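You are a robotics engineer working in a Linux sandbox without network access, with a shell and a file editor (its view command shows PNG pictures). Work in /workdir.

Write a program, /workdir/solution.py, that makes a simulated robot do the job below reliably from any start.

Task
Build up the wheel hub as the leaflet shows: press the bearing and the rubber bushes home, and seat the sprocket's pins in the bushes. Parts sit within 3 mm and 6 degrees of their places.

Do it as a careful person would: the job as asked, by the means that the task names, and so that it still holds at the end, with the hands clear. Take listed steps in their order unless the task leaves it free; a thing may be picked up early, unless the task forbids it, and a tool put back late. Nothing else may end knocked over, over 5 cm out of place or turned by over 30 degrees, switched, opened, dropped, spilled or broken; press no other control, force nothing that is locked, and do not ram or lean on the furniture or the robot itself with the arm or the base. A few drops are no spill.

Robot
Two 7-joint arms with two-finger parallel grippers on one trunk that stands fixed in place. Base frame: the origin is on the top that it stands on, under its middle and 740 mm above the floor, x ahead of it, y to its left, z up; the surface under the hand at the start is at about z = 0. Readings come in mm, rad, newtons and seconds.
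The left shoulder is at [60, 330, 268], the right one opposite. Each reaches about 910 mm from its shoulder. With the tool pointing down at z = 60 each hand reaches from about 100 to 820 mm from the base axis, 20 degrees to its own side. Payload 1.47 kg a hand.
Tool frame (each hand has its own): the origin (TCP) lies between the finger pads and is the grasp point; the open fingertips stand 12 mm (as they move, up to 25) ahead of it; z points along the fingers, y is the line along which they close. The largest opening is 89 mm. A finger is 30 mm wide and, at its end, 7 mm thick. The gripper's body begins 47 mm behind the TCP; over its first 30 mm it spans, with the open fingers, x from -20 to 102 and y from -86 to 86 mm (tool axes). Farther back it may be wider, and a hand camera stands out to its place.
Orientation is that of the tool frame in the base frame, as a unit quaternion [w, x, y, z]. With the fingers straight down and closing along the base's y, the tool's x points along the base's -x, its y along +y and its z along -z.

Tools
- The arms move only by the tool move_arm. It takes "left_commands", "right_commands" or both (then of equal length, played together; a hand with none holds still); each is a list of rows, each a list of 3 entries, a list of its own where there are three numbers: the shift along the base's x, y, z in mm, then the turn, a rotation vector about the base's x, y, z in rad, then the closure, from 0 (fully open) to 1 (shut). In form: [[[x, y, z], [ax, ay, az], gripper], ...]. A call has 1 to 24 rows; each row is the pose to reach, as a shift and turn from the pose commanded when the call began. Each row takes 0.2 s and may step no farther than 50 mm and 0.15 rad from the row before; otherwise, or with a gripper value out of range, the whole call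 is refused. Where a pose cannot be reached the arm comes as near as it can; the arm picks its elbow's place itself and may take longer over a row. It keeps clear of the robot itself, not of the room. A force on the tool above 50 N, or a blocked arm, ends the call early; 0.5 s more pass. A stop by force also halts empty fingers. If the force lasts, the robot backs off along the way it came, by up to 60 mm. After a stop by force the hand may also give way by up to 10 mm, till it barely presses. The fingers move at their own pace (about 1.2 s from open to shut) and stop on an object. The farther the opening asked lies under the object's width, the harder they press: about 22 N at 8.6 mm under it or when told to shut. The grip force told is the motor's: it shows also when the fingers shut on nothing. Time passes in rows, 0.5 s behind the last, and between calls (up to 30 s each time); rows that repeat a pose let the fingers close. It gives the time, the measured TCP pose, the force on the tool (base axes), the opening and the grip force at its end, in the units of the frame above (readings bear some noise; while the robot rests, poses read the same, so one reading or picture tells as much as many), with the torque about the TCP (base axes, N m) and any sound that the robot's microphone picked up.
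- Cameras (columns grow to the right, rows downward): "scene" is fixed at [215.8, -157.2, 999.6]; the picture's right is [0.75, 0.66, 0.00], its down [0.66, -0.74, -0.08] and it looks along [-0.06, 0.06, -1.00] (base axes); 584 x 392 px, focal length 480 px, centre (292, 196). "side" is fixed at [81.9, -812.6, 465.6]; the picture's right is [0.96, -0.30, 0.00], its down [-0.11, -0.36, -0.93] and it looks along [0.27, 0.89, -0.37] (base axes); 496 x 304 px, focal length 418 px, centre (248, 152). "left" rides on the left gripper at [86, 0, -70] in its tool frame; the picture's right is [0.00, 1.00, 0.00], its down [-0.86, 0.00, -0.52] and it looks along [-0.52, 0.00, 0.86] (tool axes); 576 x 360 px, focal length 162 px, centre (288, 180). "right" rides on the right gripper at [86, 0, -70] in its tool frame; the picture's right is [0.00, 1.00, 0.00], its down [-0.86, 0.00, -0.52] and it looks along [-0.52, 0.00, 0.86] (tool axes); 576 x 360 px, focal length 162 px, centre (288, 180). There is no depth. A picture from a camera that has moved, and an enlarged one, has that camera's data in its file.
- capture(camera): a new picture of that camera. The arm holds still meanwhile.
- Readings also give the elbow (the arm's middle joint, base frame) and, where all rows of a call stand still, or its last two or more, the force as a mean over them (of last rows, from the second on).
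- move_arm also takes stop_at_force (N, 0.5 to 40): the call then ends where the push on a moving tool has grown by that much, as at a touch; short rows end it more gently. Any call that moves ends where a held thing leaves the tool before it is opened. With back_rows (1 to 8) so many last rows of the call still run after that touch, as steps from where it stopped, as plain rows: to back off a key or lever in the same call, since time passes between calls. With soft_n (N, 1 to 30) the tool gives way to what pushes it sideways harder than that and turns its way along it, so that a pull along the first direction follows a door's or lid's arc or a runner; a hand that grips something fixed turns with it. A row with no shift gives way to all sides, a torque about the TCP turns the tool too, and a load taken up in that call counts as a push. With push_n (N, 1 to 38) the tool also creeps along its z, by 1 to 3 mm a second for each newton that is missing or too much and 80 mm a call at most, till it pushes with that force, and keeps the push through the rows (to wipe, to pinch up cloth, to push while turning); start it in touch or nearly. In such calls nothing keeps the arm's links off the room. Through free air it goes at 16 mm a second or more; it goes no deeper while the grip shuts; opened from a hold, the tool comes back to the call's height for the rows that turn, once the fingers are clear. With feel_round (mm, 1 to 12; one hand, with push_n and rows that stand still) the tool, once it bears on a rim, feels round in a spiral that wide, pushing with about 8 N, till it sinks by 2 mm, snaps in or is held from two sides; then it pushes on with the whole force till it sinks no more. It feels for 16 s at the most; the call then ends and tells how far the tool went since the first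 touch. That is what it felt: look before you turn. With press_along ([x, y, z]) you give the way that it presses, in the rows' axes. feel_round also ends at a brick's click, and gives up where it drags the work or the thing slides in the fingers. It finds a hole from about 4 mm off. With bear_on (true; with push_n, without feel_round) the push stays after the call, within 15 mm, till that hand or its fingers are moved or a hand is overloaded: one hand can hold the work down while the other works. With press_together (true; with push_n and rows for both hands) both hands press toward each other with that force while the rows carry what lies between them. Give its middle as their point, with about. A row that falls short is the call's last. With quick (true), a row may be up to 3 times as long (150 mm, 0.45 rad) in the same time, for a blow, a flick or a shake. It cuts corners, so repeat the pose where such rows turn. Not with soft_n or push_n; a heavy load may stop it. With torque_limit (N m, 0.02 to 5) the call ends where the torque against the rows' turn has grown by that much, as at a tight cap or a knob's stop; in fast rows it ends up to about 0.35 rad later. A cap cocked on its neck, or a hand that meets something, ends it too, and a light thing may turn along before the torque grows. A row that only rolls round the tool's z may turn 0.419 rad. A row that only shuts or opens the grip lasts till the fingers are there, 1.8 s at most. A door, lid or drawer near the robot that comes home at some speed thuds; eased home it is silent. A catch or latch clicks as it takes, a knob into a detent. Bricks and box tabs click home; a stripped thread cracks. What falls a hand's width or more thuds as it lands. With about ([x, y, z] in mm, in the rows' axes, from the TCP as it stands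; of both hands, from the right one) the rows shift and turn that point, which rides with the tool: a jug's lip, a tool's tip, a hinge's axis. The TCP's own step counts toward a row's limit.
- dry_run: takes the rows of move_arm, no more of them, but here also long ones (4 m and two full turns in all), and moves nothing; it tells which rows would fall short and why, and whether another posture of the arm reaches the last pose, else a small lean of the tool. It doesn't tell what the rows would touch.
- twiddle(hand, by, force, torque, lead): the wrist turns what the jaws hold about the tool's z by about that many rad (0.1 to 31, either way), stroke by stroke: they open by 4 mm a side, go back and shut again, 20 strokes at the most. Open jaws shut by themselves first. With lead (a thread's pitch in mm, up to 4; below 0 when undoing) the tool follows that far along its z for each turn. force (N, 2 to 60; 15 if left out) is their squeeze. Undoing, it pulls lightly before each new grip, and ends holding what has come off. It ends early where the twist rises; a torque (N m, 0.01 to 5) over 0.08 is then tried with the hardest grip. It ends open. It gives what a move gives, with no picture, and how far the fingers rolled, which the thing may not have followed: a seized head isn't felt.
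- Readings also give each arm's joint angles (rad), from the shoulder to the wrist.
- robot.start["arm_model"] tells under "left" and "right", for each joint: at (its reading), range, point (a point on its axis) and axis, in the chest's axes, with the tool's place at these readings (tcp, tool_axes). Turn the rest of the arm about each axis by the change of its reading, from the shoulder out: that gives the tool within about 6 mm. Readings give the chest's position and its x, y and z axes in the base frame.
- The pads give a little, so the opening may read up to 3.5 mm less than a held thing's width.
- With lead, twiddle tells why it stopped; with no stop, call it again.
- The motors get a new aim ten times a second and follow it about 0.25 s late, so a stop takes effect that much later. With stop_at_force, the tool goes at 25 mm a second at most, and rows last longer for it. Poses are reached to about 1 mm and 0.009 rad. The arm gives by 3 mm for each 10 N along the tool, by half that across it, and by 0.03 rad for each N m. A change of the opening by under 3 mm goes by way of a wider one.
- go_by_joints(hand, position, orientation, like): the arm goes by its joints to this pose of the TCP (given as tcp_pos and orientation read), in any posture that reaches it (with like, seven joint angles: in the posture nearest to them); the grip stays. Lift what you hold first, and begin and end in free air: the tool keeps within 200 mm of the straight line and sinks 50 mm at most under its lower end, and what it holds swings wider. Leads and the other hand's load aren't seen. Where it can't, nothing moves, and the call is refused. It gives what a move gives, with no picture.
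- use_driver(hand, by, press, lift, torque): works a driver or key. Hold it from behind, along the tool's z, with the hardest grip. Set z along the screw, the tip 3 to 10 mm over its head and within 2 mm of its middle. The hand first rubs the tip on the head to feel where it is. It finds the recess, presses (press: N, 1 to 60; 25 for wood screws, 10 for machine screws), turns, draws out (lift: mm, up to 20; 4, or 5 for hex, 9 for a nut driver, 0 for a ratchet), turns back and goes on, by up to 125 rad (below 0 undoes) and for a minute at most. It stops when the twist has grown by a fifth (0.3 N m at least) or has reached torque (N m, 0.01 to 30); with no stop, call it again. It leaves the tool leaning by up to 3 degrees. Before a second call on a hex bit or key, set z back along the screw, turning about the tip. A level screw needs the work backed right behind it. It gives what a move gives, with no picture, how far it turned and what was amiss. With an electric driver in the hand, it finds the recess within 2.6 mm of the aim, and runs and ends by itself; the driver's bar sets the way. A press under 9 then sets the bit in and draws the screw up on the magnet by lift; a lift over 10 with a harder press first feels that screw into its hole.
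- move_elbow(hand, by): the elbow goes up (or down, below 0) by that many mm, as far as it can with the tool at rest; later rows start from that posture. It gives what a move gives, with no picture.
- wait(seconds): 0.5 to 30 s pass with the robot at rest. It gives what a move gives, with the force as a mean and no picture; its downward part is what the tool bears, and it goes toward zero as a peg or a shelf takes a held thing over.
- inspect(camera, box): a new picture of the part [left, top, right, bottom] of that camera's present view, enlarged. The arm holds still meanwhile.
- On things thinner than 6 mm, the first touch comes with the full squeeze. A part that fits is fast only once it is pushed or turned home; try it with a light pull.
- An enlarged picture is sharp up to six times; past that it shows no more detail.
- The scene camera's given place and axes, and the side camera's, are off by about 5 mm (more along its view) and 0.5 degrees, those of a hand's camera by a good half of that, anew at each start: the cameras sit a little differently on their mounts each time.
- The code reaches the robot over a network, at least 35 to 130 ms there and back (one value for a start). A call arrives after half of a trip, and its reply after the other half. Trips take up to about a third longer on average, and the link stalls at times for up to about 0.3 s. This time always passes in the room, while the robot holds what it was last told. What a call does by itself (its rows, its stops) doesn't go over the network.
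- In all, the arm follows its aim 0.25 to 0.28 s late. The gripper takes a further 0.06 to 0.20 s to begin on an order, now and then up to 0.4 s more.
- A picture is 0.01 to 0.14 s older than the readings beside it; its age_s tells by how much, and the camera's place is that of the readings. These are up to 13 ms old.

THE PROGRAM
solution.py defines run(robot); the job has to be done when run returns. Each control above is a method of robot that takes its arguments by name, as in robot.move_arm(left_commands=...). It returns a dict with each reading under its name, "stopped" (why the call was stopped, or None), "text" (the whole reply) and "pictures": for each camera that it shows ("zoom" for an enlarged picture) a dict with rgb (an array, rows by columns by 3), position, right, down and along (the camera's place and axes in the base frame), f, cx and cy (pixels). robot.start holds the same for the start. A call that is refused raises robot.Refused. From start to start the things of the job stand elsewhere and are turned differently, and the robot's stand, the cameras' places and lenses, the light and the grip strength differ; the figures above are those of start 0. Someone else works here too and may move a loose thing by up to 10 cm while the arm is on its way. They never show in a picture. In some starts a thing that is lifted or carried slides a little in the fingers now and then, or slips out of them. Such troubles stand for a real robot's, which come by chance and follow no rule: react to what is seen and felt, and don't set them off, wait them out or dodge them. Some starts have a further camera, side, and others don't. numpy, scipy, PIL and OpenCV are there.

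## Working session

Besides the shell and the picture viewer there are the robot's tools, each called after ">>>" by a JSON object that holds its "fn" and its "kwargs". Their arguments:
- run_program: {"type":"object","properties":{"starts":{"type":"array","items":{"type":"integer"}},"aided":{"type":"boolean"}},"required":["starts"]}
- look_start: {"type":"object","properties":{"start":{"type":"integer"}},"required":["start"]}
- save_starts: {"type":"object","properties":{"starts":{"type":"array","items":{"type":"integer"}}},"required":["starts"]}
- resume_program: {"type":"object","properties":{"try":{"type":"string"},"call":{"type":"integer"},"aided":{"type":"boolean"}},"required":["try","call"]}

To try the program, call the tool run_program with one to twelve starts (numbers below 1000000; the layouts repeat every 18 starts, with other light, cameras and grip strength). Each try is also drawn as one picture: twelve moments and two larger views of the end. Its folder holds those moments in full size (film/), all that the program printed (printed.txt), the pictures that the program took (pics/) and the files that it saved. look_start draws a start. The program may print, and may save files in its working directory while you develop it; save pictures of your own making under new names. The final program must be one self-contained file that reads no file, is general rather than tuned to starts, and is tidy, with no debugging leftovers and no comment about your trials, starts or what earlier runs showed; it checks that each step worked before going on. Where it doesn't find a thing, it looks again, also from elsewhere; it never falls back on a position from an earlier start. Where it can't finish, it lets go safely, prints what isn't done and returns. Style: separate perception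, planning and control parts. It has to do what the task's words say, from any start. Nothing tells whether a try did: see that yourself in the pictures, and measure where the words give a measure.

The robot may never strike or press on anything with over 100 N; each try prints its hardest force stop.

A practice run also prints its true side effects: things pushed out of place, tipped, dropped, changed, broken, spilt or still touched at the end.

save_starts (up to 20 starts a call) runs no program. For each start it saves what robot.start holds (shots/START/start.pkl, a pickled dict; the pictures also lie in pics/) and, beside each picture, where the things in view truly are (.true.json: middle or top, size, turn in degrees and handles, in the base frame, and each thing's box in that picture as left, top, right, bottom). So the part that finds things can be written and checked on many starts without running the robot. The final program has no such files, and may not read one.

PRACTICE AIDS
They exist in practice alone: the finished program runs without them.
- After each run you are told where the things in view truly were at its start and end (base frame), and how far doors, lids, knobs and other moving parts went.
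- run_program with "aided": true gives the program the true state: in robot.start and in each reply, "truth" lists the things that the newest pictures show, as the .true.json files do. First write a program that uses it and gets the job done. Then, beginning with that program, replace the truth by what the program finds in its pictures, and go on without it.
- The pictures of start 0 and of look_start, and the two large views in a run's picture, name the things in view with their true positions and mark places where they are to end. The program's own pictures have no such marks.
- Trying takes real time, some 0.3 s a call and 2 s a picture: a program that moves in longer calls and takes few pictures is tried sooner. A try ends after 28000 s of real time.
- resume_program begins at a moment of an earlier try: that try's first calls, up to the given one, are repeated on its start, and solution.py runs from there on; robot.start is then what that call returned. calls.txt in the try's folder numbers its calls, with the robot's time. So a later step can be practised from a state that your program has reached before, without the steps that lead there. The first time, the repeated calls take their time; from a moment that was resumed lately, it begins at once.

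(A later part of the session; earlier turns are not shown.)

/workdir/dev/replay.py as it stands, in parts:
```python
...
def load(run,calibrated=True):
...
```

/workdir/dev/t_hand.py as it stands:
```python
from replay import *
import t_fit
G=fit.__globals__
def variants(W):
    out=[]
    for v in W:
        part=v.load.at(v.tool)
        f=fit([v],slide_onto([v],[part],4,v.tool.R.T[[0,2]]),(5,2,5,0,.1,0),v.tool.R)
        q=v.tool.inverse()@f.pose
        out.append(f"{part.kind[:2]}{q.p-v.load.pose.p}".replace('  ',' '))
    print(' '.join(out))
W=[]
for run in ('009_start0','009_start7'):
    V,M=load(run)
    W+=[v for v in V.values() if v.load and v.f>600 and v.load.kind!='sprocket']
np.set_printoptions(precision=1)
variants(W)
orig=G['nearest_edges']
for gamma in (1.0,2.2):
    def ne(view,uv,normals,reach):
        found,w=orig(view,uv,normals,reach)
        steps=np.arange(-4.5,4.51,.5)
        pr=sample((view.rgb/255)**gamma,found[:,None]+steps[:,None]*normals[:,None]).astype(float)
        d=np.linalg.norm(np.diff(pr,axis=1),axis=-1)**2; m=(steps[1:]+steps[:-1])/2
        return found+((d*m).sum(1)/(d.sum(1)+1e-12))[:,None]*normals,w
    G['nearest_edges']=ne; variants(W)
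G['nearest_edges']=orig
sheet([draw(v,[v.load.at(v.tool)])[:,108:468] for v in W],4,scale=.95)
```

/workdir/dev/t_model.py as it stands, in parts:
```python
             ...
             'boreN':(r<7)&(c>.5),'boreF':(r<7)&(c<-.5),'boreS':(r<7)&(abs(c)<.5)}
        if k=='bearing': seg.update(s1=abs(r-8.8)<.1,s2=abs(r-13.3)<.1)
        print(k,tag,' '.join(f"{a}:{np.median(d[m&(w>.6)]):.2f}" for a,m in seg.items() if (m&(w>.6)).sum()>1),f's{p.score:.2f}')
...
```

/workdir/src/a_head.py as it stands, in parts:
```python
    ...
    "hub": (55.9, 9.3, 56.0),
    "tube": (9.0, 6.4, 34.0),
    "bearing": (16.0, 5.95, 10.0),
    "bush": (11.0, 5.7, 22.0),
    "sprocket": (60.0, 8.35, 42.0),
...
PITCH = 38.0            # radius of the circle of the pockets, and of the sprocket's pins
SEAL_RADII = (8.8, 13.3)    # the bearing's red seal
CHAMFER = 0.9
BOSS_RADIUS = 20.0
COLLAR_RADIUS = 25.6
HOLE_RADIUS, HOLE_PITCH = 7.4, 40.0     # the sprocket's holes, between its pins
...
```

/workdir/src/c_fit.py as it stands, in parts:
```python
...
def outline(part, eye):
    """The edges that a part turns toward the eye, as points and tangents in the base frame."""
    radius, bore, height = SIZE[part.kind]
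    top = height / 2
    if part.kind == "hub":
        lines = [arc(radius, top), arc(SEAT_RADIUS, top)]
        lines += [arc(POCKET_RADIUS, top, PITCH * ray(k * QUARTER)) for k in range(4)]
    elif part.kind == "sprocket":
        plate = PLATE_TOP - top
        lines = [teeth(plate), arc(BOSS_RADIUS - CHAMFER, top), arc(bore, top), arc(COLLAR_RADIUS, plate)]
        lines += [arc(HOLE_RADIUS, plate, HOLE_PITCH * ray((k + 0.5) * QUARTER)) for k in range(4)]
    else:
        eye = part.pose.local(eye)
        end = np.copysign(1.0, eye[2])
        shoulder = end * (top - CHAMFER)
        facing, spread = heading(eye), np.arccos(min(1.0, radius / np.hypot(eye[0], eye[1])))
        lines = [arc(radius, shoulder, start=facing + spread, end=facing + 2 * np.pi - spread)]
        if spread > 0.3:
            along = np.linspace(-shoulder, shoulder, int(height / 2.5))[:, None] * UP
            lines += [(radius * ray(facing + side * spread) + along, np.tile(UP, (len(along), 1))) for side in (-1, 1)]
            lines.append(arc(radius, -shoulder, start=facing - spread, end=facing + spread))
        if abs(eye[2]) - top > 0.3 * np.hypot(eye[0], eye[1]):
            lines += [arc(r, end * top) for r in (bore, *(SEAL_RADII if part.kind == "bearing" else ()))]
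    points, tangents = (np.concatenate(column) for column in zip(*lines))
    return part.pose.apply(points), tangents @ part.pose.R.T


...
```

```bash
cd /workdir && sed -n 60,215p runs/009_start0/trace.txt | cut -c1-210
```

```text
        #37 t53.5 22  r [277.1 -39.  177.2] F[0.5 0.2 0.4] gap88.7 j7 -1.9 el564  
        #38 t54.8 4  r [275.9 -41.5 139.8] F[ 0.3  1.  -0.2] gap88.7 j7 -1.9 el563  
      see_hub right
        #39 inspect right [203, 113, 375, 221]
        -> View <hub [274.  -39.2  28. ] lean0.0 yaw41.3 s0.00 true[279.0, -41.0, 28.0] tilt0 yaw41> cpu0.1
      travel right Aim([279.  -40.8 140. ] 53 0) 89.0
        route 4 z140 room 30
        #40 t59.0 17  r [282.4 -40.6 139.6] F[-0.7 -0.1  0.2] gap88.7 j7 -0.2 el560  
      see_hub right
        #41 inspect right [197, 115, 367, 221]
        -> View <hub [282.5 -37.7  28. ] lean0.0 yaw41.3 s0.00 true[279.0, -41.0, 28.0] tilt0 yaw41> cpu0.1
      travel right Aim([279.  -40.8 140. ] -50 0) 89.0
        route 4 z140 room 30
        #42 t63.3 18  r [278.8 -40.2 139.8] F[ 0.6 -1.2  0.5] gap88.7 j7 1.5 el557  
      see_hub right
        #43 inspect right [196, 110, 370, 219]
        -> View <hub [282.1 -46.   28. ] lean0.0 yaw41.3 s0.00 true[279.0, -41.0, 28.0] tilt0 yaw41> cpu0.1
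      -> None [-0.7  1.8  9.1] [0.3 0.1 0.1] <hub [278.9 -41.7  28. ] lean0.0 yaw41.3 s0.96 true[279.0, -41.0, 28.0] tilt0 yaw41> cpu0.5
    -> None [<sprocket [ 311.7 -244.2   21. ] lean0.0 yaw55.3 s0.87 true[313.0, -244.0, 21.0] tilt0 yaw55>, <bearing [270.8 197.1   5. ] lean0.0 yaw0.0 s0.90 true[271.0, 196.0, 5.0] tilt0>, <bush [161.6  37.6  
  pick <tube [106.3 -95.3  17. ] lean0.0 yaw0.0 s0.69 true[108.0, -96.0, 17.0] tilt0>
    plan_grasp <tube [106.3 -95.3  17. ] lean0.0 yaw0.0 s0.69 true[108.0, -96.0, 17.0] tilt0>
      take_over right
      #44 dry every row is in reach
      -> [right, Aim([106.3 -95.3  46.7] -30 0), 40.0]  cpu0.5
    travel right Aim([106.3 -95.3  96.7] -30 0) 40.0
      route 4 z140 room 30
      #45 t77.8 10  r [106.3 -94.3  97.8] F[ 0.5 -0.1 -0.1] gap39.6 j7 1.4 el489  
    #46 inspect right [241, 144, 337, 204]
    confirm [View] <tube [106.3 -95.3  17. ] lean0.0 yaw0.0 s0.69 true[108.0, -96.0, 17.0] tilt0>
      -> <tube [107.4 -95.7  17. ] lean0.0 yaw0.0 s0.83 true[108.0, -96.0, 17.0] tilt0>  cpu0.1
    #47 t79.3 4  r [107.  -95.7  81.5] F[ 0.2 -0.2 -0.3] gap39.6 j7 1.3 el502  
    #48 t82.2 10 {'stop_at_force': 6} r [108.2 -96.1  46.2] F[-0.7 -0.2  0.4] gap39.6 j7 1.5 el543  
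    #49 t83.3 3  r [108.1 -96.1  46.2] F[ 0.8  0.1 -0.8] gap39.6 j7 1.5 el543  
    #50 t84.3 2  r [106.7 -95.8  47.1] F[-0.3 -0.2 -1.2] gap39.6 j7 1.5 el541  
    #51 t85.2 2  r [107.8 -95.7  46.4] F[-0.4 -0.5  0.3] gap39.6 j7 1.5 el541  
    #52 t86.6 2  r [107.8 -95.7  46.4] F[ 0.1 -0.2  0.6] gap18.1 j7 1.5 el541  
    #53 t88.0 4  r [107.  -94.9  96.3] F[-0.2  1.2 -0.1] gap18.1 j7 1.5 el511  
    -> right  cpu0.6
  hover right <tube [0. 0. 1.] lean0.0 yaw0.0 s0.00 true[108.0, -96.0, 17.0] tilt0>
    travel right Aim([278.9 -41.7 130.4] -30 0)
      route 4 z130 room 25
      #54 t91.5 13  r [277.2 -42.1 130.5] F[ 1.7  0.4 -0.9] gap18.1 j7 1.3 el563  
    see_hub right
      #55 inspect right [195, 109, 379, 224]
      -> View <hub [279.  -41.9  28. ] lean0.0 yaw41.3 s0.00 true[279.0, -41.0, 28.0] tilt0 yaw41> cpu0.1
    see_load right
      #56 inspect right [240, 177, 336, 237]
      fit_in_hand [View] <tube [276.  -42.6 101.2] lean0.3 yaw89.5 s0.00 true[277.0, -42.0, 101.0] tilt1> Pose([276.3 -42.7 130.6])
        -> <tube [276.3 -42.3 100.4] lean0.8 yaw89.5 s0.75 true[277.0, -42.0, 101.0] tilt1>  cpu0.0
      -> None inhand [-0.1 -0.4 30.2] cpu0.0
  insert right <tube [0. 0. 1.] lean0.0 yaw0.0 s0.00 true[277.0, -42.0, 101.0] tilt1>
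    #57 t93.0 4  r [279.  -42.  110.1] F[0.  0.  0.3] gap18.1 j7 1.3 el566  
    #58 t94.0 2  r [278.9 -41.9 108.8] F[ 0.  -1.  -0.2] gap18.1 j7 1.3 el564  
    #59 t95.0 2  r [279.  -41.9 108.9] F[-0.1  0.9 -0.3] gap18.1 j7 1.3 el564  
    #60 t95.9 2  r [278.2 -42.6 109.7] F[-0.3 -0.3 -0.2] gap18.1 j7 1.4 el563  
    #61 t99.5 15 {'stop_at_force': 4} r [278.4 -41.9  82.8] F[1.1 2.4 1.1] gap18.1 j7 1.4 el564  
    #62 t100.8 2  r [278.1 -42.4  82.5] F[ 0.2 -0.5  0.4] gap30.2 j7 1.4 el562  
    #63 t102.0 3  r [277.9 -43.  114.5] F[-0.5  0.3 -0.4] gap30.2 j7 1.3 el564  
mount_part bearing
  pick <bearing [270.8 197.1   5. ] lean0.0 yaw0.0 s0.90 true[271.0, 196.0, 5.0] tilt0>
    plan_grasp <bearing [270.8 197.1   5. ] lean0.0 yaw0.0 s0.90 true[271.0, 196.0, 5.0] tilt0>
      take_over left
        #64 t103.9 6  r [278.3 -44.3 338.2] F[-0.4  0.7  0.8] gap30.2 j7 1.3 el553  
        #65 t107.5 15  r [ 300.3 -499.3  361.1] F[-0.5  0.   0. ] gap30.2 j7 -0.6 el482  
        #66 t109.2 move_elbow {'hand': 'right', 'by': 150} [-0.489, -0.62, -0.077, 2.206, -0.052, 1.553, -1.152] [-54.3, -273.2, 538.1] [300.8, -497.9, 361.4] None
      #67 dry every row is in reach
      -> [left, Aim([270.8 197.1  28.8] -90 0), 54.0]  cpu0.2
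    travel left Aim([270.8 197.1  78.8] -90 0) 54.0
      route 4 z361 room 30
      #68 t113.6 19  l [271.2 194.5  78.8] F[-0.1  0.   0.3] gap54.0 j7 -1.2 el542  
    #69 inspect left [237, 146, 337, 209]
    confirm [View] <bearing [270.8 197.1   5. ] lean0.0 yaw0.0 s0.90 true[271.0, 196.0, 5.0] tilt0>
      -> <bearing [271.  196.6   5. ] lean0.0 yaw0.0 s0.93 true[271.0, 196.0, 5.0] tilt0>  cpu0.0
    #70 t115.1 4  l [271.8 196.9  63.8] F[-0.1 -0.1 -0.2] gap54.0 j7 -1.3 el550  
    #71 t116.0 2  l [270.8 196.2  63.6] F[-0.8 -0.7 -0.1] gap54.0 j7 -1.2 el551  
    #72 t118.6 10 {'stop_at_force': 6} l [271.4 197.4  28.1] F[ 0.  -0.2 -0.3] gap54.0 j7 -1.2 el560  
    #73 t119.8 3  l [271.1 196.8  29.2] F[-0.5  0.3 -0.2] gap54.0 j7 -1.2 el562  
    #74 t121.3 2  l [271.1 196.8  29.3] F[ 0.5 -0.6  0.4] gap32.1 j7 -1.2 el562  
    #75 t122.8 4  l [270.3 196.4  79.7] F[-0.2  0.8 -0.4] gap32.1 j7 -1.3 el542  
    -> left  cpu0.3
  hover left <bearing [ 0.  0. 23.] lean0.0 yaw0.0 s0.00 true[271.0, 196.0, 5.0] tilt0>
    travel left Aim([279.  -41.9 113.3] -90 0)
      route 4 z113 room 25
      #76 t126.6 15  l [280.1 -40.4 111. ] F[0.6 0.1 0.2] gap32.1 j7 -0.5 el554  
    see_hub left
      #77 inspect left [188, 112, 387, 236]
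      -> View <hub [279.1 -40.9  28. ] lean0.0 yaw41.1 s0.00 true[279.0, -41.0, 28.0] tilt0 yaw41> cpu0.1
    see_load left
      #78 inspect left [238, 178, 334, 238]
      fit_in_hand [View] <bearing [281.1 -40.3  86.6] lean0.1 yaw90.0 s0.00 true[280.0, -41.0, 87.0] tilt0> Pose([281.2 -40.1 110.9])
        -> <bearing [280.  -40.9  86.7] lean0.8 yaw90.0 s0.80 true[280.0, -41.0, 87.0] tilt0>  cpu0.0
      -> None inhand [ 0.7  1.1 24.2] cpu0.0
  insert left <bearing [ 0.  0. 23.] lean0.0 yaw0.0 s0.00 true[280.0, -41.0, 87.0] tilt0>
    #79 t128.3 4  l [278.5 -40.5  91.5] F[-0.8 -0.4  0. ] gap32.1 j7 -0.4 el557  
    #80 t129.3 2  l [281.3 -40.1  91.4] F[-0.2  0.3 -0.6] gap32.1 j7 -0.4 el553  
    #81 t130.3 2  l [280.3 -39.3  91.5] F[-0.1  0.   0.2] gap32.1 j7 -0.4 el553  
    #82 t131.2 2  l [280.3 -40.6  90.9] F[ 0.1 -0.4 -0.5] gap32.1 j7 -0.4 el553  
    #83 t133.0 6 {'stop_at_force': 4} l [279.5 -39.8  83.1] F[ 0.1 -0.7 -0.4] gap32.1 j7 -0.4 el550  
    #84 t134.3 2  l [279.9 -39.7  83.1] F[ 0.9 -0.1 -0.5] gap43.7 j7 -0.4 el554  
    #85 t135.5 3  l [280.3 -40.3 115.4] F[ 0.  -0.3 -0.1] gap43.7 j7 -0.5 el560  
  press_home left <bearing [ 0.  0. 23.] lean0.0 yaw0.0 s0.00 true[280.0, -41.0, 87.0] tilt0>
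    #86 t137.3 2  l [280.4 -40.1 115.1] F[-0.2 -0.7 -0.3] gap0.1 j7 -0.5 el560  
    #87 t138.6 4  l [278.3 -41.   96.1] F[ 0.2 -0.3 -0.6] gap0.1 j7 -0.4 el554  
    #88 t139.6 2  l [278.8 -40.2  96.1] F[-0.1  0.5  1.2] gap0.1 j7 -0.4 el554  
    #89 t140.6 2  l [279.3 -41.5  97.3] F[ 0.5  0.  -0.8] gap0.1 j7 -0.4 el557  
    #90 t141.5 2  l [280.3 -40.8  96. ] F[-0.2  0.4  0. ] gap0.1 j7 -0.4 el555  
    #91 t144.1 11 {'stop_at_force': 5} l [278.5 -40.7  81. ] F[ 0.2 -0.2  1.2] gap0.1 j7 -0.4 el552 stopped in row 10 (left hand): the force on the tool changed by as much as was asked; the commanded pose now l
    #92 t145.9 6 {'push_n': 14} l [278.9 -41.2  80.6] F[-4.3  7.4 17. ] gap0.1 j7 -0.4 el549  
    #93 t147.5 5  l [278.7 -40.7 119.9] F[ 0.2 -0.2 -0.6] gap0.1 j7 -0.5 el558  
mount_part bush
  pick <bush [99.9 86.1 11. ] lean0.0 yaw0.0 s0.81 true[101.0, 85.0, 11.0] tilt0>
    plan_grasp <bush [99.9 86.1 11. ] lean0.0 yaw0.0 s0.81 true[101.0, 85.0, 11.0] tilt0>
      take_over left
      #94 dry every row is in reach
      -> [left, Aim([99.9 86.1 35.7] -75 0), 44.0]  cpu0.3
    travel left Aim([99.9 86.1 85.7] -75 0) 44.0
      route 4 z120 room 23
      #95 t150.4 10  l [102.4  88.4  85.1] F[0.4 0.9 0.2] gap43.1 j7 -0.5 el504  
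    #96 inspect left [242, 145, 338, 205]
    confirm [View] <bush [99.9 86.1 11. ] lean0.0 yaw0.0 s0.81 true[101.0, 85.0, 11.0] tilt0>
      -> <bush [100.6  85.8  11. ] lean0.0 yaw0.0 s0.78 true[101.0, 85.0, 11.0] tilt0>  cpu0.1
    #97 t151.9 4  l [99.  84.5 71.1] F[ 0.6  0.9 -0.3] gap43.1 j7 -0.4 el516  
    #98 t152.8 2  l [100.8  86.1  71.2] F[ 0.1 -0.2 -0.6] gap43.1 j7 -0.4 el513  
    #99 t155.7 10 {'stop_at_force': 6} l [99.4 84.7 35.3] F[0.1 0.3 0.9] gap43.1 j7 -0.3 el550  
    #100 t156.8 3  l [101.1  86.   35.2] F[1.3 0.4 1.2] gap43.1 j7 -0.3 el550  
    #101 t158.4 2  l [101.1  85.9  35.3] F[-0.7 -1.3  0.5] gap22.3 j7 -0.3 el550  
    #102 t159.8 4  l [100.5  86.1  85.6] F[ 0.5 -0.2  0.2] gap22.3 j7 -0.3 el521  
    -> left  cpu0.4
  hover left <bush [38.  0. 23.] lean0.0 yaw0.0 s0.00 true[101.0, 85.0, 11.0] tilt0>
    travel left Aim([307.7 -15.9 119.3] -75 0)
      route 4 z119 room 25
      #103 t163.6 15  l [308.4 -14.3 120.2] F[-0.5  0.6 -0.3] gap22.3 j7 -0.3 el560  
    see_hub left
      #104 inspect left [224, 88, 431, 218]
      -> View <hub [278.9 -40.7  28. ] lean0.0 yaw41.1 s0.00 true[279.0, -41.0, 28.0] tilt0 yaw41> cpu0.1
    see_load left
      #105 inspect left [238, 179, 334, 239]
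      fit_in_hand [View] <bush [309.5 -13.6  96.1] lean0.5 yaw0.7 s0.00 true[309.0, -15.0, 96.0] tilt1> Pose([309.5 -13.8 120.3])
        -> <bush [308.3 -12.8  94.3] lean0.9 yaw0.7 s0.61 true[309.0, -15.0, 96.0] tilt1>  cpu0.0
      -> None inhand [-1.1  0.9 26.1] cpu0.0
  insert left <bush [38.  0. 23.] lean0.0 yaw0.0 s0.00 true[155.0, -25.0, 11.0] tilt0>
    #106 t165.2 4  l [308.3 -18.2  98.3] F[ 0.7 -0.1 -0.1] gap22.3 j7 -0.3 el558  
    #107 t166.2 2  l [308.9 -17.3  99.6] F[0.8 0.1 0.5] gap22.3 j7 -0.3 el558  
    #108 t167.1 2  l [307.7 -17.4  98.6] F[ 0.6 -0.2  0.4] gap22.3 j7 -0.3 el559  
    #109 t168.1 2  l [308.7 -16.8  99.5] F[ 1.1 -0.4 -0.6] gap22.3 j7 -0.3 el559  
    #110 t169.8 10 {'stop_at_force': 4} l [309.1 -17.3  91.3] F[0.3 0.2 0.1] gap22.3 j7 -0.3 el556 stopped in row 6 (left hand): the force on the tool changed by as much as was asked; the commanded pose now lie
    #111 t172.0 8 {'push_n': 5} l [309.4 -17.8  91.2] F[-2.5  3.2  5.1] gap22.3 j7 -0.3 el556  
    #112 t177.4 5 {'push_n': 6, 'feel_round': 3} l [307.5 -15.2  81.5] F[0.5 1.  1.6] gap21.6 j7 -0.2 el556 stopped in row 5 (left hand): it sank and bears again, or is held from two sides; the commanded pose i
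    #113 t178.7 2  l [307.5 -15.2  81.5] F[-0.1 -0.5 -0.3] gap33.3 j7 -0.2 el556  
    #114 t179.9 3  l [306.8 -15.5 113.2] F[-0.5  0.3  0.8] gap33.3 j7 -0.3 el559  
  press_home left <bush [38.  0. 23.] lean0.0 yaw0.0 s0.00 true[155.0, -25.0, 11.0] tilt0>
    #115 t181.5 2  l [306.8 -15.5 113.1] F[-0.2  0.  -0.3] gap0.3 j7 -0.3 el559  
    #116 t182.7 3  l [308.2 -15.5 103.8] F[-0.2  0.1 -0.2] gap0.3 j7 -0.3 el556  
    #117 t183.6 2  l [307.3 -16.1 101.3] F[-0.4 -1.   0.5] gap0.3 j7 -0.3 el558  
    #118 t184.6 2  l [308.2 -14.9 103.2] F[0.3 0.8 0.5] gap0.3 j7 -0.3 el556  
    #119 t185.5 2  l [307.5 -15.9 102.4] F[-0.9  0.3  0.2] gap0.3 j7 -0.3 el557  
```

```bash
cd /workdir && cat dev/t_find.py | head -40; cat dev/t_plan.py; cat dev/e6.py; cat runs/010_start7/out.txt | cut -c1-160 | head -70
```

```text
from t_fit import *
NAME={'wheel hub':'hub','spacer tube':'tube','wheel bearing':'bearing','rubber bush':'bush','sprocket':'sprocket'}
def report(p,T):
    c=[t for t in T if t['name'] in NAME]; t=min(c,key=lambda t:apart(t['centre'],p.p)); d=apart(t['centre'],p.p)
    dy=np.degrees(wrap(p.pose.yaw-np.radians(t['yaw']+45),QUARTER)) if p.kind in HOLES else 0
    return f"{p.kind}:{p.score:.2f} "+(f"e{d:.1f}"+(f" y{dy:.1f}" if dy else '')+('' if NAME[t['name']]==p.kind else ' WRONGKIND') if d<15 else f"FALSE@{p.p[:2].round()}")
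if __name__=='__main__':
  for s in (5,7,10,13,16,17):
    L=pickle.load(open(f'runs/007_start{s}/log.pkl','rb')); T=L[0]['truth0']
    for e in L: T=T+[t for t in e['truth'] if t not in T]
    M={h:Mount() for h in HANDS}
    V=[View(e['pic'],M[e['name']]) for e in L]
    g=Grid((-80,-500),(520,380),2.0); t0=time.time()
    big=[find_flat(V,g,k) for k in('hub','sprocket','bearing')]; t1=time.time()
    print(s,[report(p,T) if p else None for p in big],round(t1-t0,1))
    D=find_dark(V,g,[p for p in big if p]); print('   ',[report(p,T) for p in D],round(time.time()-t1,1))
from t_find import *
def A(a): return f"({a.p.round()} {np.degrees(a.yaw):.0f} {np.degrees(a.tilt):.0f})"
ims=[]
for s in (7,10,13):
    L=pickle.load(open(f'runs/007_start{s}/log.pkl','rb'))
    M={h:Mount() for h in HANDS}
    V=[View(e['pic'],M[e['name']]) for e in L]
    g=Grid(*BENCH,2.0); t0=time.time()
    sc=Scene(); sc.hub=find_flat(V,g,'hub'); sc.loose=find_parts(V,g,sc.assembly()); t1=time.time()
    P=np.concatenate([V[i].camera.apply(raised_points(V[i],[V[i+2],V[i+4]])) for i in(0,1,6,7)]); t2=time.time()
    sc.map_obstacles(P); print(s,len(P),len(sc.cloud),sc.tree.n,t1-t0,t2-t1,time.time()-t2)
    im=np.zeros((500,700,3),'uint8')
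    for p in sc.cloud[np.argsort(sc.cloud[:,2])]: cv2.circle(im,(int(350-p[1]/2),int(400-p[0]/2)),1,tuple(int(c) for c in cv2.applyColorMap(np.uint8([[p[2]*.9]]),cv2.COLORMAP_JET)[0,0][::-1]),-1)
    for p in sc.parts(): cv2.circle(im,(int(350-p.p[1]/2),int(400-p.p[0]/2)),int(SIZE[p.kind][0]/2),(255,255,255),1)
    ims.append(im)
    for h in HANDS: print('  cal',h,[A(a) for a in calibration_aims(sc,h)])
    for p in sc.loose:
        t0=time.time(); o=grasps(sc,p); c,h,a,gap=o[0]; t1=time.time()
        goal=best_yaw(sc,h,at_height(sc.hub.p,82),30,ALL_YAWS,a.within_roll(h).yaw,sc.assembly()).at(125)
        load=Load(p.kind,a.pose.inverse()@p.pose); sc.loose=[q for q in sc.loose if q is not p]
        r,room=route(sc,h,a.within_roll(h).back(50),goal,20,load); sc.loose=sc.loose+[p]
        print('  ',p.kind,p.p[:2].round(),round(p.score,2),round(c,1),h,A(a),gap,'room',round(sc.room(a.pose,gap,touching=[p])),'->',A(goal),len(r),round(r[2].p[2]),round(room),f'{t1-t0:.1f} {time.time()-t1:.1f}')
    print('  spot',free_spot(sc,'left',np.array([80,20,0]),'tube'))
sheet(ims,2)
def run(robot):
    job=Job(robot); A=job.arms; out=[]
    print({k:[j['range'] for j in v['joints']] if 'joints' in v else list(v) for k,v in robot.start['arm_model'].items() if isinstance(v,dict)})
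    out.append(str(robot.start['arm_model']))
    def test(hand,p,roll,tilt=0):
        a=Aim(np.array(p,float),0.); a=Aim(a.p,a.arm_heading(hand)+np.radians(roll),np.radians(tilt)); s=A.aim(hand)
        P=trace(hand,[s,a.at(200)],150,.8)+[a.at(z).pose for z in (150,120,100,80,60,50,40,28)]
        r=robot.dry_run(**{hand+'_commands':A.rows(hand,P,A.pose(hand))})
        out.append(f"{hand} {np.round(p[:2])} r{apart(p,SHOULDER[hand]):.0f} roll{roll} tilt{tilt} n{len(P)-8}: {r['text'][:330]}")
    for h in HANDS: job.rise(h)
    job.fly({'left':Aim(np.array([200.,680,360]),1.2),'right':Aim(np.array([350.,-300,340]),0.3)})
    for h in HANDS: A.lift_elbow(h); out.append(str(A.reading[h+'_joint angles'])+str(A.reading[h+'_elbow']))
    for r in (140,170,190,210,230,250):
        for roll in (-100,0,100): test('right',SHOULDER['right']+r*ray(.3),roll)
    for r in (150,190):
        for tilt in (10,20,30): test('right',SHOULDER['right']+r*ray(.3),0,tilt)
    for p in ((82,143,0),(60,190,0),(150,220,0),(200,300,0),(20,120,0)):
        for roll in (-100,-50,0,50,100): test('right',p,roll)
    open('out.txt','w').write('\n'.join(out))
{'left': {'at': [0.84596, -0.27663, -0.17855, 2.01376, -0.04957, 1.40063, -2.45882], 'range': [[-3.05433, 3.05433], [-2.02458, 2.05949], [-3.05433, 3.05433], [-
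[-1.096, -0.34, -0.073, 2.002, -0.026, 1.478, 0.04][34.2, 290.1, 561.3]
[-0.199, -0.66, 0.208, 2.283, 0.124, 1.504, -0.339][-74.4, -293.0, 530.2]
right [ 194. -289.] r140 roll-100 tilt0 n3: right hand would fall short: row 3, 4, 5, 6, 7, 8, 9, 10, 11 (row 3: the arm would meet the robot's body; short by 1
right [ 194. -289.] r140 roll0 tilt0 n2: right hand would fall short: row 6, 7, 8, 9, 10 (row 6: joint 2, 4 at its end (1 is at the shoulder); short by 19.0 mm 
right [ 194. -289.] r140 roll100 tilt0 n3: right hand would fall short: row 3, 4, 5, 6, 7, 8, 9, 10, 11 (row 3: the arm would meet the robot's body; short by 23
right [ 222. -280.] r170 roll-100 tilt0 n3: right hand would fall short: row 10, 11 (row 10: joint 2, 4 at its end (1 is at the shoulder); short by 10.0 mm and 
right [ 222. -280.] r170 roll0 tilt0 n2: right hand would fall short: row 10 (row 10: joint 2, 4 at its end (1 is at the shoulder); short by 12.0 mm and 0.0 rad
right [ 222. -280.] r170 roll100 tilt0 n3: right hand would fall short: row 11 (row 11: joint 2, 4 at its end (1 is at the shoulder); short by 13.0 mm and 0.0 r
right [ 242. -274.] r190 roll-100 tilt0 n3: every row is in reach
right [ 242. -274.] r190 roll0 tilt0 n2: every row is in reach
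right [ 242. -274.] r190 roll100 tilt0 n3: every row is in reach
right [ 261. -268.] r210 roll-100 tilt0 n3: every row is in reach
right [ 261. -268.] r210 roll0 tilt0 n2: every row is in reach
right [ 261. -268.] r210 roll100 tilt0 n3: every row is in reach
right [ 280. -262.] r230 roll-100 tilt0 n3: every row is in reach
right [ 280. -262.] r230 roll0 tilt0 n2: every row is in reach
right [ 280. -262.] r230 roll100 tilt0 n3: every row is in reach
right [ 299. -256.] r250 roll-100 tilt0 n3: every row is in reach
right [ 299. -256.] r250 roll0 tilt0 n2: every row is in reach
right [ 299. -256.] r250 roll100 tilt0 n3: every row is in reach
right [ 203. -286.] r150 roll0 tilt10 n2: every row is in reach
right [ 203. -286.] r150 roll0 tilt20 n2: every row is in reach
right [ 203. -286.] r150 roll0 tilt30 n2: every row is in reach
right [ 242. -274.] r190 roll0 tilt10 n2: every row is in reach
right [ 242. -274.] r190 roll0 tilt20 n2: every row is in reach
right [ 242. -274.] r190 roll0 tilt30 n2: every row is in reach
right [ 82 143] r474 roll-100 tilt0 n4: every row is in reach
right [ 82 143] r474 roll-50 tilt0 n4: every row is in reach
right [ 82 143] r474 roll0 tilt0 n4: right hand would fall short: row 4 (row 4: the arm would meet the other arm; short by 17.0 mm and 0.035 rad; another postur
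right [ 82 143] r474 roll50 tilt0 n4: every row is in reach
right [ 82 143] r474 roll100 tilt0 n4: every row is in reach
right [ 60 190] r520 roll-100 tilt0 n4: right hand would fall short: row 4, 5, 6, 7, 8, 9, 10, 11, 12 (row 4: the arm would meet the robot's body; short by 73.0
right [ 60 190] r520 roll-50 tilt0 n4: right hand would fall short: row 4, 5, 6, 7, 8, 9, 10, 11, 12 (row 4: the arm would meet the other arm; short by 40.0 mm 
right [ 60 190] r520 roll0 tilt0 n4: right hand would fall short: row 4, 5, 6, 7, 8, 9, 10, 11, 12 (row 4: the arm would meet the other arm; short by 82.0 mm an
right [ 60 190] r520 roll50 tilt0 n4: right hand would fall short: row 4, 5, 6, 7, 8, 9, 10, 11, 12 (row 4: the arm would meet the other arm; short by 46.0 mm a
right [ 60 190] r520 roll100 tilt0 n4: right hand would fall short: row 4, 5, 6, 7, 8, 9, 10, 11, 12 (row 4: the arm would meet the other arm; short by 44.0 mm 
right [150 220] r557 roll-100 tilt0 n4: right hand would fall short: row 4, 5, 6, 7, 8, 9, 10, 11, 12 (row 4: the arm would meet the other arm; short by 44.0 mm
right [150 220] r557 roll-50 tilt0 n4: right hand would fall short: row 4, 5, 6, 7, 8, 9, 10, 11, 12 (row 4: the arm would meet the other arm; short by 74.0 mm 
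right [150 220] r557 roll0 tilt0 n4: right hand would fall short: row 4, 5, 6, 7, 8, 9, 10, 11, 12 (row 4: the arm would meet the other arm; short by 58.0 mm an
right [150 220] r557 roll50 tilt0 n4: right hand would fall short: row 4, 5, 6, 7, 8, 9, 10, 11, 12 (row 4: the arm would meet the other arm; short by 105.0 mm 
right [150 220] r557 roll100 tilt0 n4: right hand would fall short: row 4, 5, 6, 7, 8, 9, 10, 11, 12 (row 4: the arm would meet the other arm; short by 51.0 mm 
right [200 300] r645 roll-100 tilt0 n5: right hand would fall short: row 5, 6, 7, 8, 9, 10, 11, 12, 13 (row 5: the arm would meet the other arm; short by 94.0 m
right [200 300] r645 roll-50 tilt0 n5: right hand would fall short: row 5, 6, 7, 8, 9, 10, 11, 12, 13 (row 5: the arm would meet the other arm; short by 117.0 m
right [200 300] r645 roll0 tilt0 n5: right hand would fall short: row 5, 6, 7, 8, 9, 10, 11, 12, 13 (row 5: the arm would meet the other arm; short by 115.0 mm 
right [200 300] r645 roll50 tilt0 n5: right hand would fall short: row 5, 6, 7, 8, 9, 10, 11, 12, 13 (row 5: the arm would meet the other arm; short by 121.0 mm
right [200 300] r645 roll100 tilt0 n5: right hand would fall short: row 4, 5, 6, 7, 8, 9, 10, 11, 12, 13 (row 4: the arm would meet the other arm; short by 31.0
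right [ 20 120] r452 roll-100 tilt0 n4: every row is in reach
right [ 20 120] r452 roll-50 tilt0 n4: every row is in reach
right [ 20 120] r452 roll0 tilt0 n4: every row is in reach
right [ 20 120] r452 roll50 tilt0 n4: every row is in reach
right [ 20 120] r452 roll100 tilt0 n4: every row is in reach
```

```bash
cd /workdir && python3 - <<'E'
import json,glob,numpy as np
for s in range(18):
    T={}
    for f in glob.glob(f'shots/{s}/pics/*.true.json'):
        d=json.load(open(f))
        d=d if isinstance(d,list) else d.get('things',d)
        for t in d: T[(t['name'],tuple(t['centre']))]=t
    o=[]
    for (n,c),t in T.items():
        if n in('wheel hub','sprocket'): o.append(f"{n[-8:]} {c[:2]} rR={np.hypot(c[0]-60,c[1]+330):.0f}")
    sm=[min(np.hypot(c[0]-60,c[1]+330),np.hypot(c[0]-60,c[1]-330)) for (n,c) in T if n in('spacer tube','wheel bearing','rubber bush')]
    print(s,sorted(o),np.sort(sm)[:3].round(), sorted({n for n,c in T}-{'wheel hub','sprocket','spacer tube','wheel bearing','rubber bush'}))
E
```

```text
0 ['heel hub (279.0, -41.0) rR=363', 'sprocket (313.0, -244.0) rR=267'] [239. 248. 250.] ['blue shroud', 'brass float', 'carburettor leaflet', 'new spring', 'rusty spring', 'spring guide', 'top eye', 'wheel hub leaflet']
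1 ['heel hub (217.0, -44.0) rR=326', 'sprocket (283.0, -230.0) rR=244'] [208. 271. 351.] ['blue shroud', 'brass float', 'carburettor leaflet', 'float chamber lid', 'new spring', 'rusty spring', 'top eye', 'wheel hub leaflet']
2 ['heel hub (227.0, -54.0) rR=323', 'sprocket (198.0, -255.0) rR=157'] [158. 207. 255.] ['blue shroud', 'brass float', 'carburettor leaflet', 'new spring', 'rusty spring', 'spring guide', 'top eye', 'wheel hub leaflet']
3 ['heel hub (304.0, -90.0) rR=342', 'sprocket (227.0, -279.0) rR=175'] [103. 260. 299.] ['blue shroud', 'brass float', 'carburettor leaflet', 'float chamber lid', 'new spring', 'rusty spring', 'top eye', 'wheel hub leaflet']
4 ['heel hub (221.0, -19.0) rR=350', 'sprocket (212.0, -285.0) rR=159'] [187. 225. 243.] ['blue shroud', 'damper leaflet', 'new bump stop', 'new spring', 'rusty spring', 'spring guide', 'top eye', 'wheel hub leaflet']
5 ['heel hub (307.0, 33.0) rR=439', 'sprocket (309.0, -203.0) rR=280'] [198. 259. 312.] ['blue shroud', 'brass float', 'carburettor leaflet', 'float chamber lid', 'new spring', 'rusty spring', 'top eye', 'wheel hub leaflet']
6 ['heel hub (303.0, -66.0) rR=359', 'sprocket (223.0, -266.0) rR=175'] [235. 264. 273.] ['blue shroud', 'brass float', 'carburettor leaflet', 'new spring', 'rusty spring', 'spring guide', 'top eye', 'wheel hub leaflet']
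7 ['heel hub (285.0, 25.0) rR=420', 'sprocket (242.0, -276.0) rR=190'] [188. 239. 267.] ['blue shroud', 'brass float', 'carburettor body', 'carburettor leaflet', 'new spring', 'rusty spring', 'top eye', 'wheel hub leaflet']
8 ['heel hub (145.0, -62.0) rR=281', 'sprocket (239.0, -247.0) rR=197'] [185. 239. 286.] ['blue shroud', 'brass float', 'carburettor leaflet', 'float chamber lid', 'new spring', 'rusty spring', 'top eye', 'wheel hub leaflet']
9 ['heel hub (194.0, -9.0) rR=348', 'sprocket (200.0, -254.0) rR=159'] [180. 239. 346.] ['blue shroud', 'brass float', 'carburettor leaflet', 'new spring', 'rusty spring', 'spring guide', 'top eye', 'wheel hub leaflet']
10 ['heel hub (232.0, -188.0) rR=223', 'sprocket (254.0, -347.0) rR=195'] [150. 172. 220.] ['blue shroud', 'carburettor body', 'carburettor leaflet', 'float chamber lid', 'new spring', 'rusty spring', 'top eye', 'wheel hub leaflet']
11 ['heel hub (275.0, -45.0) rR=357', 'sprocket (254.0, -208.0) rR=229'] [245. 258. 274.] ['blue shroud', 'brass float', 'carburettor leaflet', 'float chamber lid', 'new spring', 'rusty spring', 'top eye', 'wheel hub leaflet']
12 ['heel hub (264.0, -24.0) rR=368', 'sprocket (301.0, -218.0) rR=266'] [204. 265. 273.] ['blue shroud', 'brass float', 'carburettor leaflet', 'new spring', 'rusty spring', 'spring guide', 'top eye', 'wheel hub leaflet']
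13 ['heel hub (244.0, -161.0) rR=250', 'sprocket (261.0, -387.0) rR=209'] [245. 298. 344.] ['blue shroud', 'brass float', 'carburettor body', 'carburettor leaflet', 'fuel union', 'rusty spring', 'top eye', 'wheel hub leaflet']
14 ['heel hub (188.0, -21.0) rR=334', 'sprocket (228.0, -228.0) rR=197'] [202. 258. 290.] ['blue shroud', 'brass float', 'carburettor leaflet', 'new spring', 'rusty spring', 'spring guide', 'top eye', 'wheel hub leaflet']
15 ['heel hub (266.0, -20.0) rR=372', 'sprocket (213.0, -222.0) rR=187'] [163. 275. 278.] ['blue shroud', 'brass float', 'new bump stop', 'new spring', 'rusty spring', 'spring guide', 'top eye', 'wheel hub leaflet']
16 ['heel hub (279.0, -53.0) rR=353', 'sprocket (210.0, -274.0) rR=160'] [199. 230. 292.] ['blue shroud', 'brass float', 'carburettor body', 'carburettor leaflet', 'float chamber lid', 'new spring', 'rusty spring', 'wheel hub leaflet']
17 ['heel hub (299.0, 55.0) rR=453', 'sprocket (255.0, -213.0) rR=227'] [153. 200. 208.] ['blue shroud', 'damper leaflet', 'new bump stop', 'new spring', 'rusty spring', 'scrap tray', 'spring guide', 'wheel hub leaflet']
```

```bash
cd /workdir && python3 - <<'E'
import re
p='src/a_head.py'; s=open(p).read()
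s=s.replace('''    "tube": (9.0, 6.4, 34.0),
    "bearing": (16.0, 5.95, 10.0),
    "bush": (11.0, 5.7, 22.0),''','''    "tube": (8.9, 6.6, 34.0),
    "bearing": (15.9, 5.95, 10.0),
    "bush": (10.9, 5.75, 22.0),''')
s=s.replace("SEAL_RADII = (8.8, 13.3) ","SEAL_RADII = (8.65, 13.4)")
s=s.replace("CHAMFER = 0.9\n",'CHAMFER = {"tube": 1.0, "bearing": 0.9, "bush": 1.3}\n')
s=s.replace("BOSS_RADIUS = 20.0\n","BOSS_RADIUS, BOSS_TOP_RADIUS = 20.0, 19.1\n")
s=s.replace("BOSS_RADIUS - CHAMFER","BOSS_TOP_RADIUS")
open(p,'w').write(s)
for p in('src/c_fit.py','src/d_find.py'):
    s=open(p).read().replace("BOSS_RADIUS - CHAMFER","BOSS_TOP_RADIUS").replace("(top - CHAMFER)","(top - CHAMFER[part.kind])"); open(p,'w').write(s)
E
sed -i 's/abs(r-8.8)<.1,s2=abs(r-13.3)/abs(r-8.65)<.1,s2=abs(r-13.4)/; s/h-1)/h-1.4)/g; s/-h+1)/-h+1.4)/g' dev/t_model.py; head -12 dev/t_fit.py; python3 dev/t_model.py | cut -c1-150; python3 dev/t_hand.py | head -1
```

```text
import pickle,sys
sys.path.insert(0,'/workdir/dev')
from common import *
globals().update(load_src())
np.set_printoptions(precision=2,suppress=True,linewidth=200)
from PIL import Image
def draw(view,parts,others=(),scale=1):
    im=cv2.resize(np.clip(255*(view.rgb/255)**.7,0,255).astype('uint8'),None,fx=scale,fy=scale)
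    p,t=visible_outline(view,parts,others)
    for u in (view.project(p)+.5)*scale-.5: cv2.circle(im,tuple(np.round(u*16).astype(int)),12,(0,255,0),-1,cv2.LINE_AA,4)
    return im
def sheet(ims,cols,out='/workdir/tmp/a.png',scale=1):
bush table far:-0.11 farside:-0.02 side:0.01 near:0.05 nearside:0.03 boreN:-0.08 boreF:0.12 boreS:0.05 s0.89
bush held far:0.07 farside:-0.15 side:0.04 near:-0.00 nearside:0.38 boreN:0.06 boreF:-0.02 boreS:0.02 s0.73
bush table far:-0.12 farside:-0.04 side:-0.01 near:-0.02 nearside:0.02 boreN:-0.07 boreF:0.09 boreS:0.01 s0.91
bush held far:0.03 near:-0.00 nearside:0.42 boreN:0.00 boreF:-0.02 boreS:0.01 s0.80
bush table far:-0.17 farside:-0.07 side:-0.04 near:-0.06 nearside:-0.06 boreN:-0.10 boreF:0.08 boreS:0.03 s0.86
bush held far:0.13 farside:-0.05 side:0.20 near:0.03 nearside:0.05 boreN:0.02 boreF:0.02 boreS:0.02 s0.67
bush table far:-0.19 farside:-0.01 side:0.00 near:-0.06 nearside:0.01 boreN:-0.12 boreF:0.06 boreS:0.00 s0.94
bush held far:0.07 side:0.01 near:0.02 nearside:-0.00 boreN:-0.00 boreF:-0.03 boreS:-0.01 s0.81
bush table far:-0.12 farside:-0.06 side:-0.03 near:-0.07 nearside:0.02 boreN:-0.06 boreF:0.02 boreS:0.01 s0.97
bush held far:0.16 farside:-0.06 side:-0.04 near:0.12 nearside:0.00 boreN:0.02 boreF:-0.00 boreS:0.11 s0.72
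bush table far:-0.17 farside:-0.04 side:-0.02 near:-0.07 nearside:0.03 boreN:-0.11 boreF:0.04 boreS:-0.03 s0.94
bush held far:0.17 near:0.07 nearside:0.14 boreN:0.02 boreF:0.01 boreS:0.04 s0.81
bush table far:-0.13 farside:-0.09 side:-0.02 near:-0.03 nearside:0.02 boreN:-0.12 boreF:0.04 boreS:-0.01 s0.90
bush held far:0.14 farside:-0.04 near:0.08 nearside:0.12 boreN:0.01 boreF:0.04 boreS:0.06 s0.85
bush table far:-0.10 farside:0.01 side:0.02 near:0.01 nearside:0.01 boreN:-0.12 boreF:0.09 boreS:0.01 s0.91
bush held far:0.12 farside:-0.16 near:0.06 nearside:0.24 boreN:0.06 boreF:0.04 boreS:0.11 s0.78
tube table far:-0.01 farside:-0.03 side:-0.01 near:-0.10 nearside:-0.01 boreN:0.18 boreF:-0.00 boreS:0.16 s0.80
tube held far:0.12 farside:-0.20 side:-0.07 near:0.03 nearside:-0.02 boreN:0.04 boreF:0.01 boreS:-0.01 s0.71
tube table far:-0.01 farside:-0.00 side:0.03 near:-0.04 nearside:0.00 boreN:0.15 boreF:0.06 boreS:0.12 s0.80
tube held far:-0.19 near:0.03 nearside:-0.02 boreN:0.05 boreF:0.02 boreS:-0.06 s0.63
bearing table far:0.03 farside:0.11 side:-0.07 near:0.13 nearside:0.01 boreN:-0.04 boreF:0.05 boreS:0.00 s1:-0.00 s2:0.03 s0.92
bearing held far:0.11 farside:-0.04 side:0.08 near:0.16 nearside:0.16 boreN:-0.07 boreF:0.03 boreS:0.02 s1:-0.06 s2:-0.03 s0.79
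bearing table far:0.05 farside:0.07 side:-0.04 near:0.07 nearside:-0.04 boreN:-0.07 boreF:0.03 boreS:-0.05 s1:-0.03 s2:0.01 s0.94
bearing table far:0.02 farside:0.01 side:-0.12 near:0.11 nearside:-0.07 boreN:-0.07 boreF:0.01 boreS:-0.03 s1:-0.03 s2:0.02 s0.93
bearing held far:0.12 farside:-0.06 side:0.01 near:0.21 nearside:0.21 boreN:-0.06 boreF:0.01 boreS:0.04 s1:-0.04 s2:-0.02 s0.79
tu[ 0.5 -0.5 0.7] be[ 0.9 1.1 -0.5] bu[ 0.6 1.1 -0.1] bu[0.7 1.1 0. ] bu[ 0.4 1.2 -0.3] bu[ 0.5 1.2 -0.4] bu[0.2 1.1 0.2] bu[0.4 1.1 0. ] tu[-0.7 -0.5 0.3] be[ 1.3 1.2 -0.8] bu[ 0.2 1.2 -0.4] bu[ 0.4 1.2 -0.6] bu[ 0.7 1.2 -0.4] bu[ 0.9 1.2 -0.6] bu[ 1.2 1.2 -0.7] bu[ 0.8 1.1 -0.5]
```

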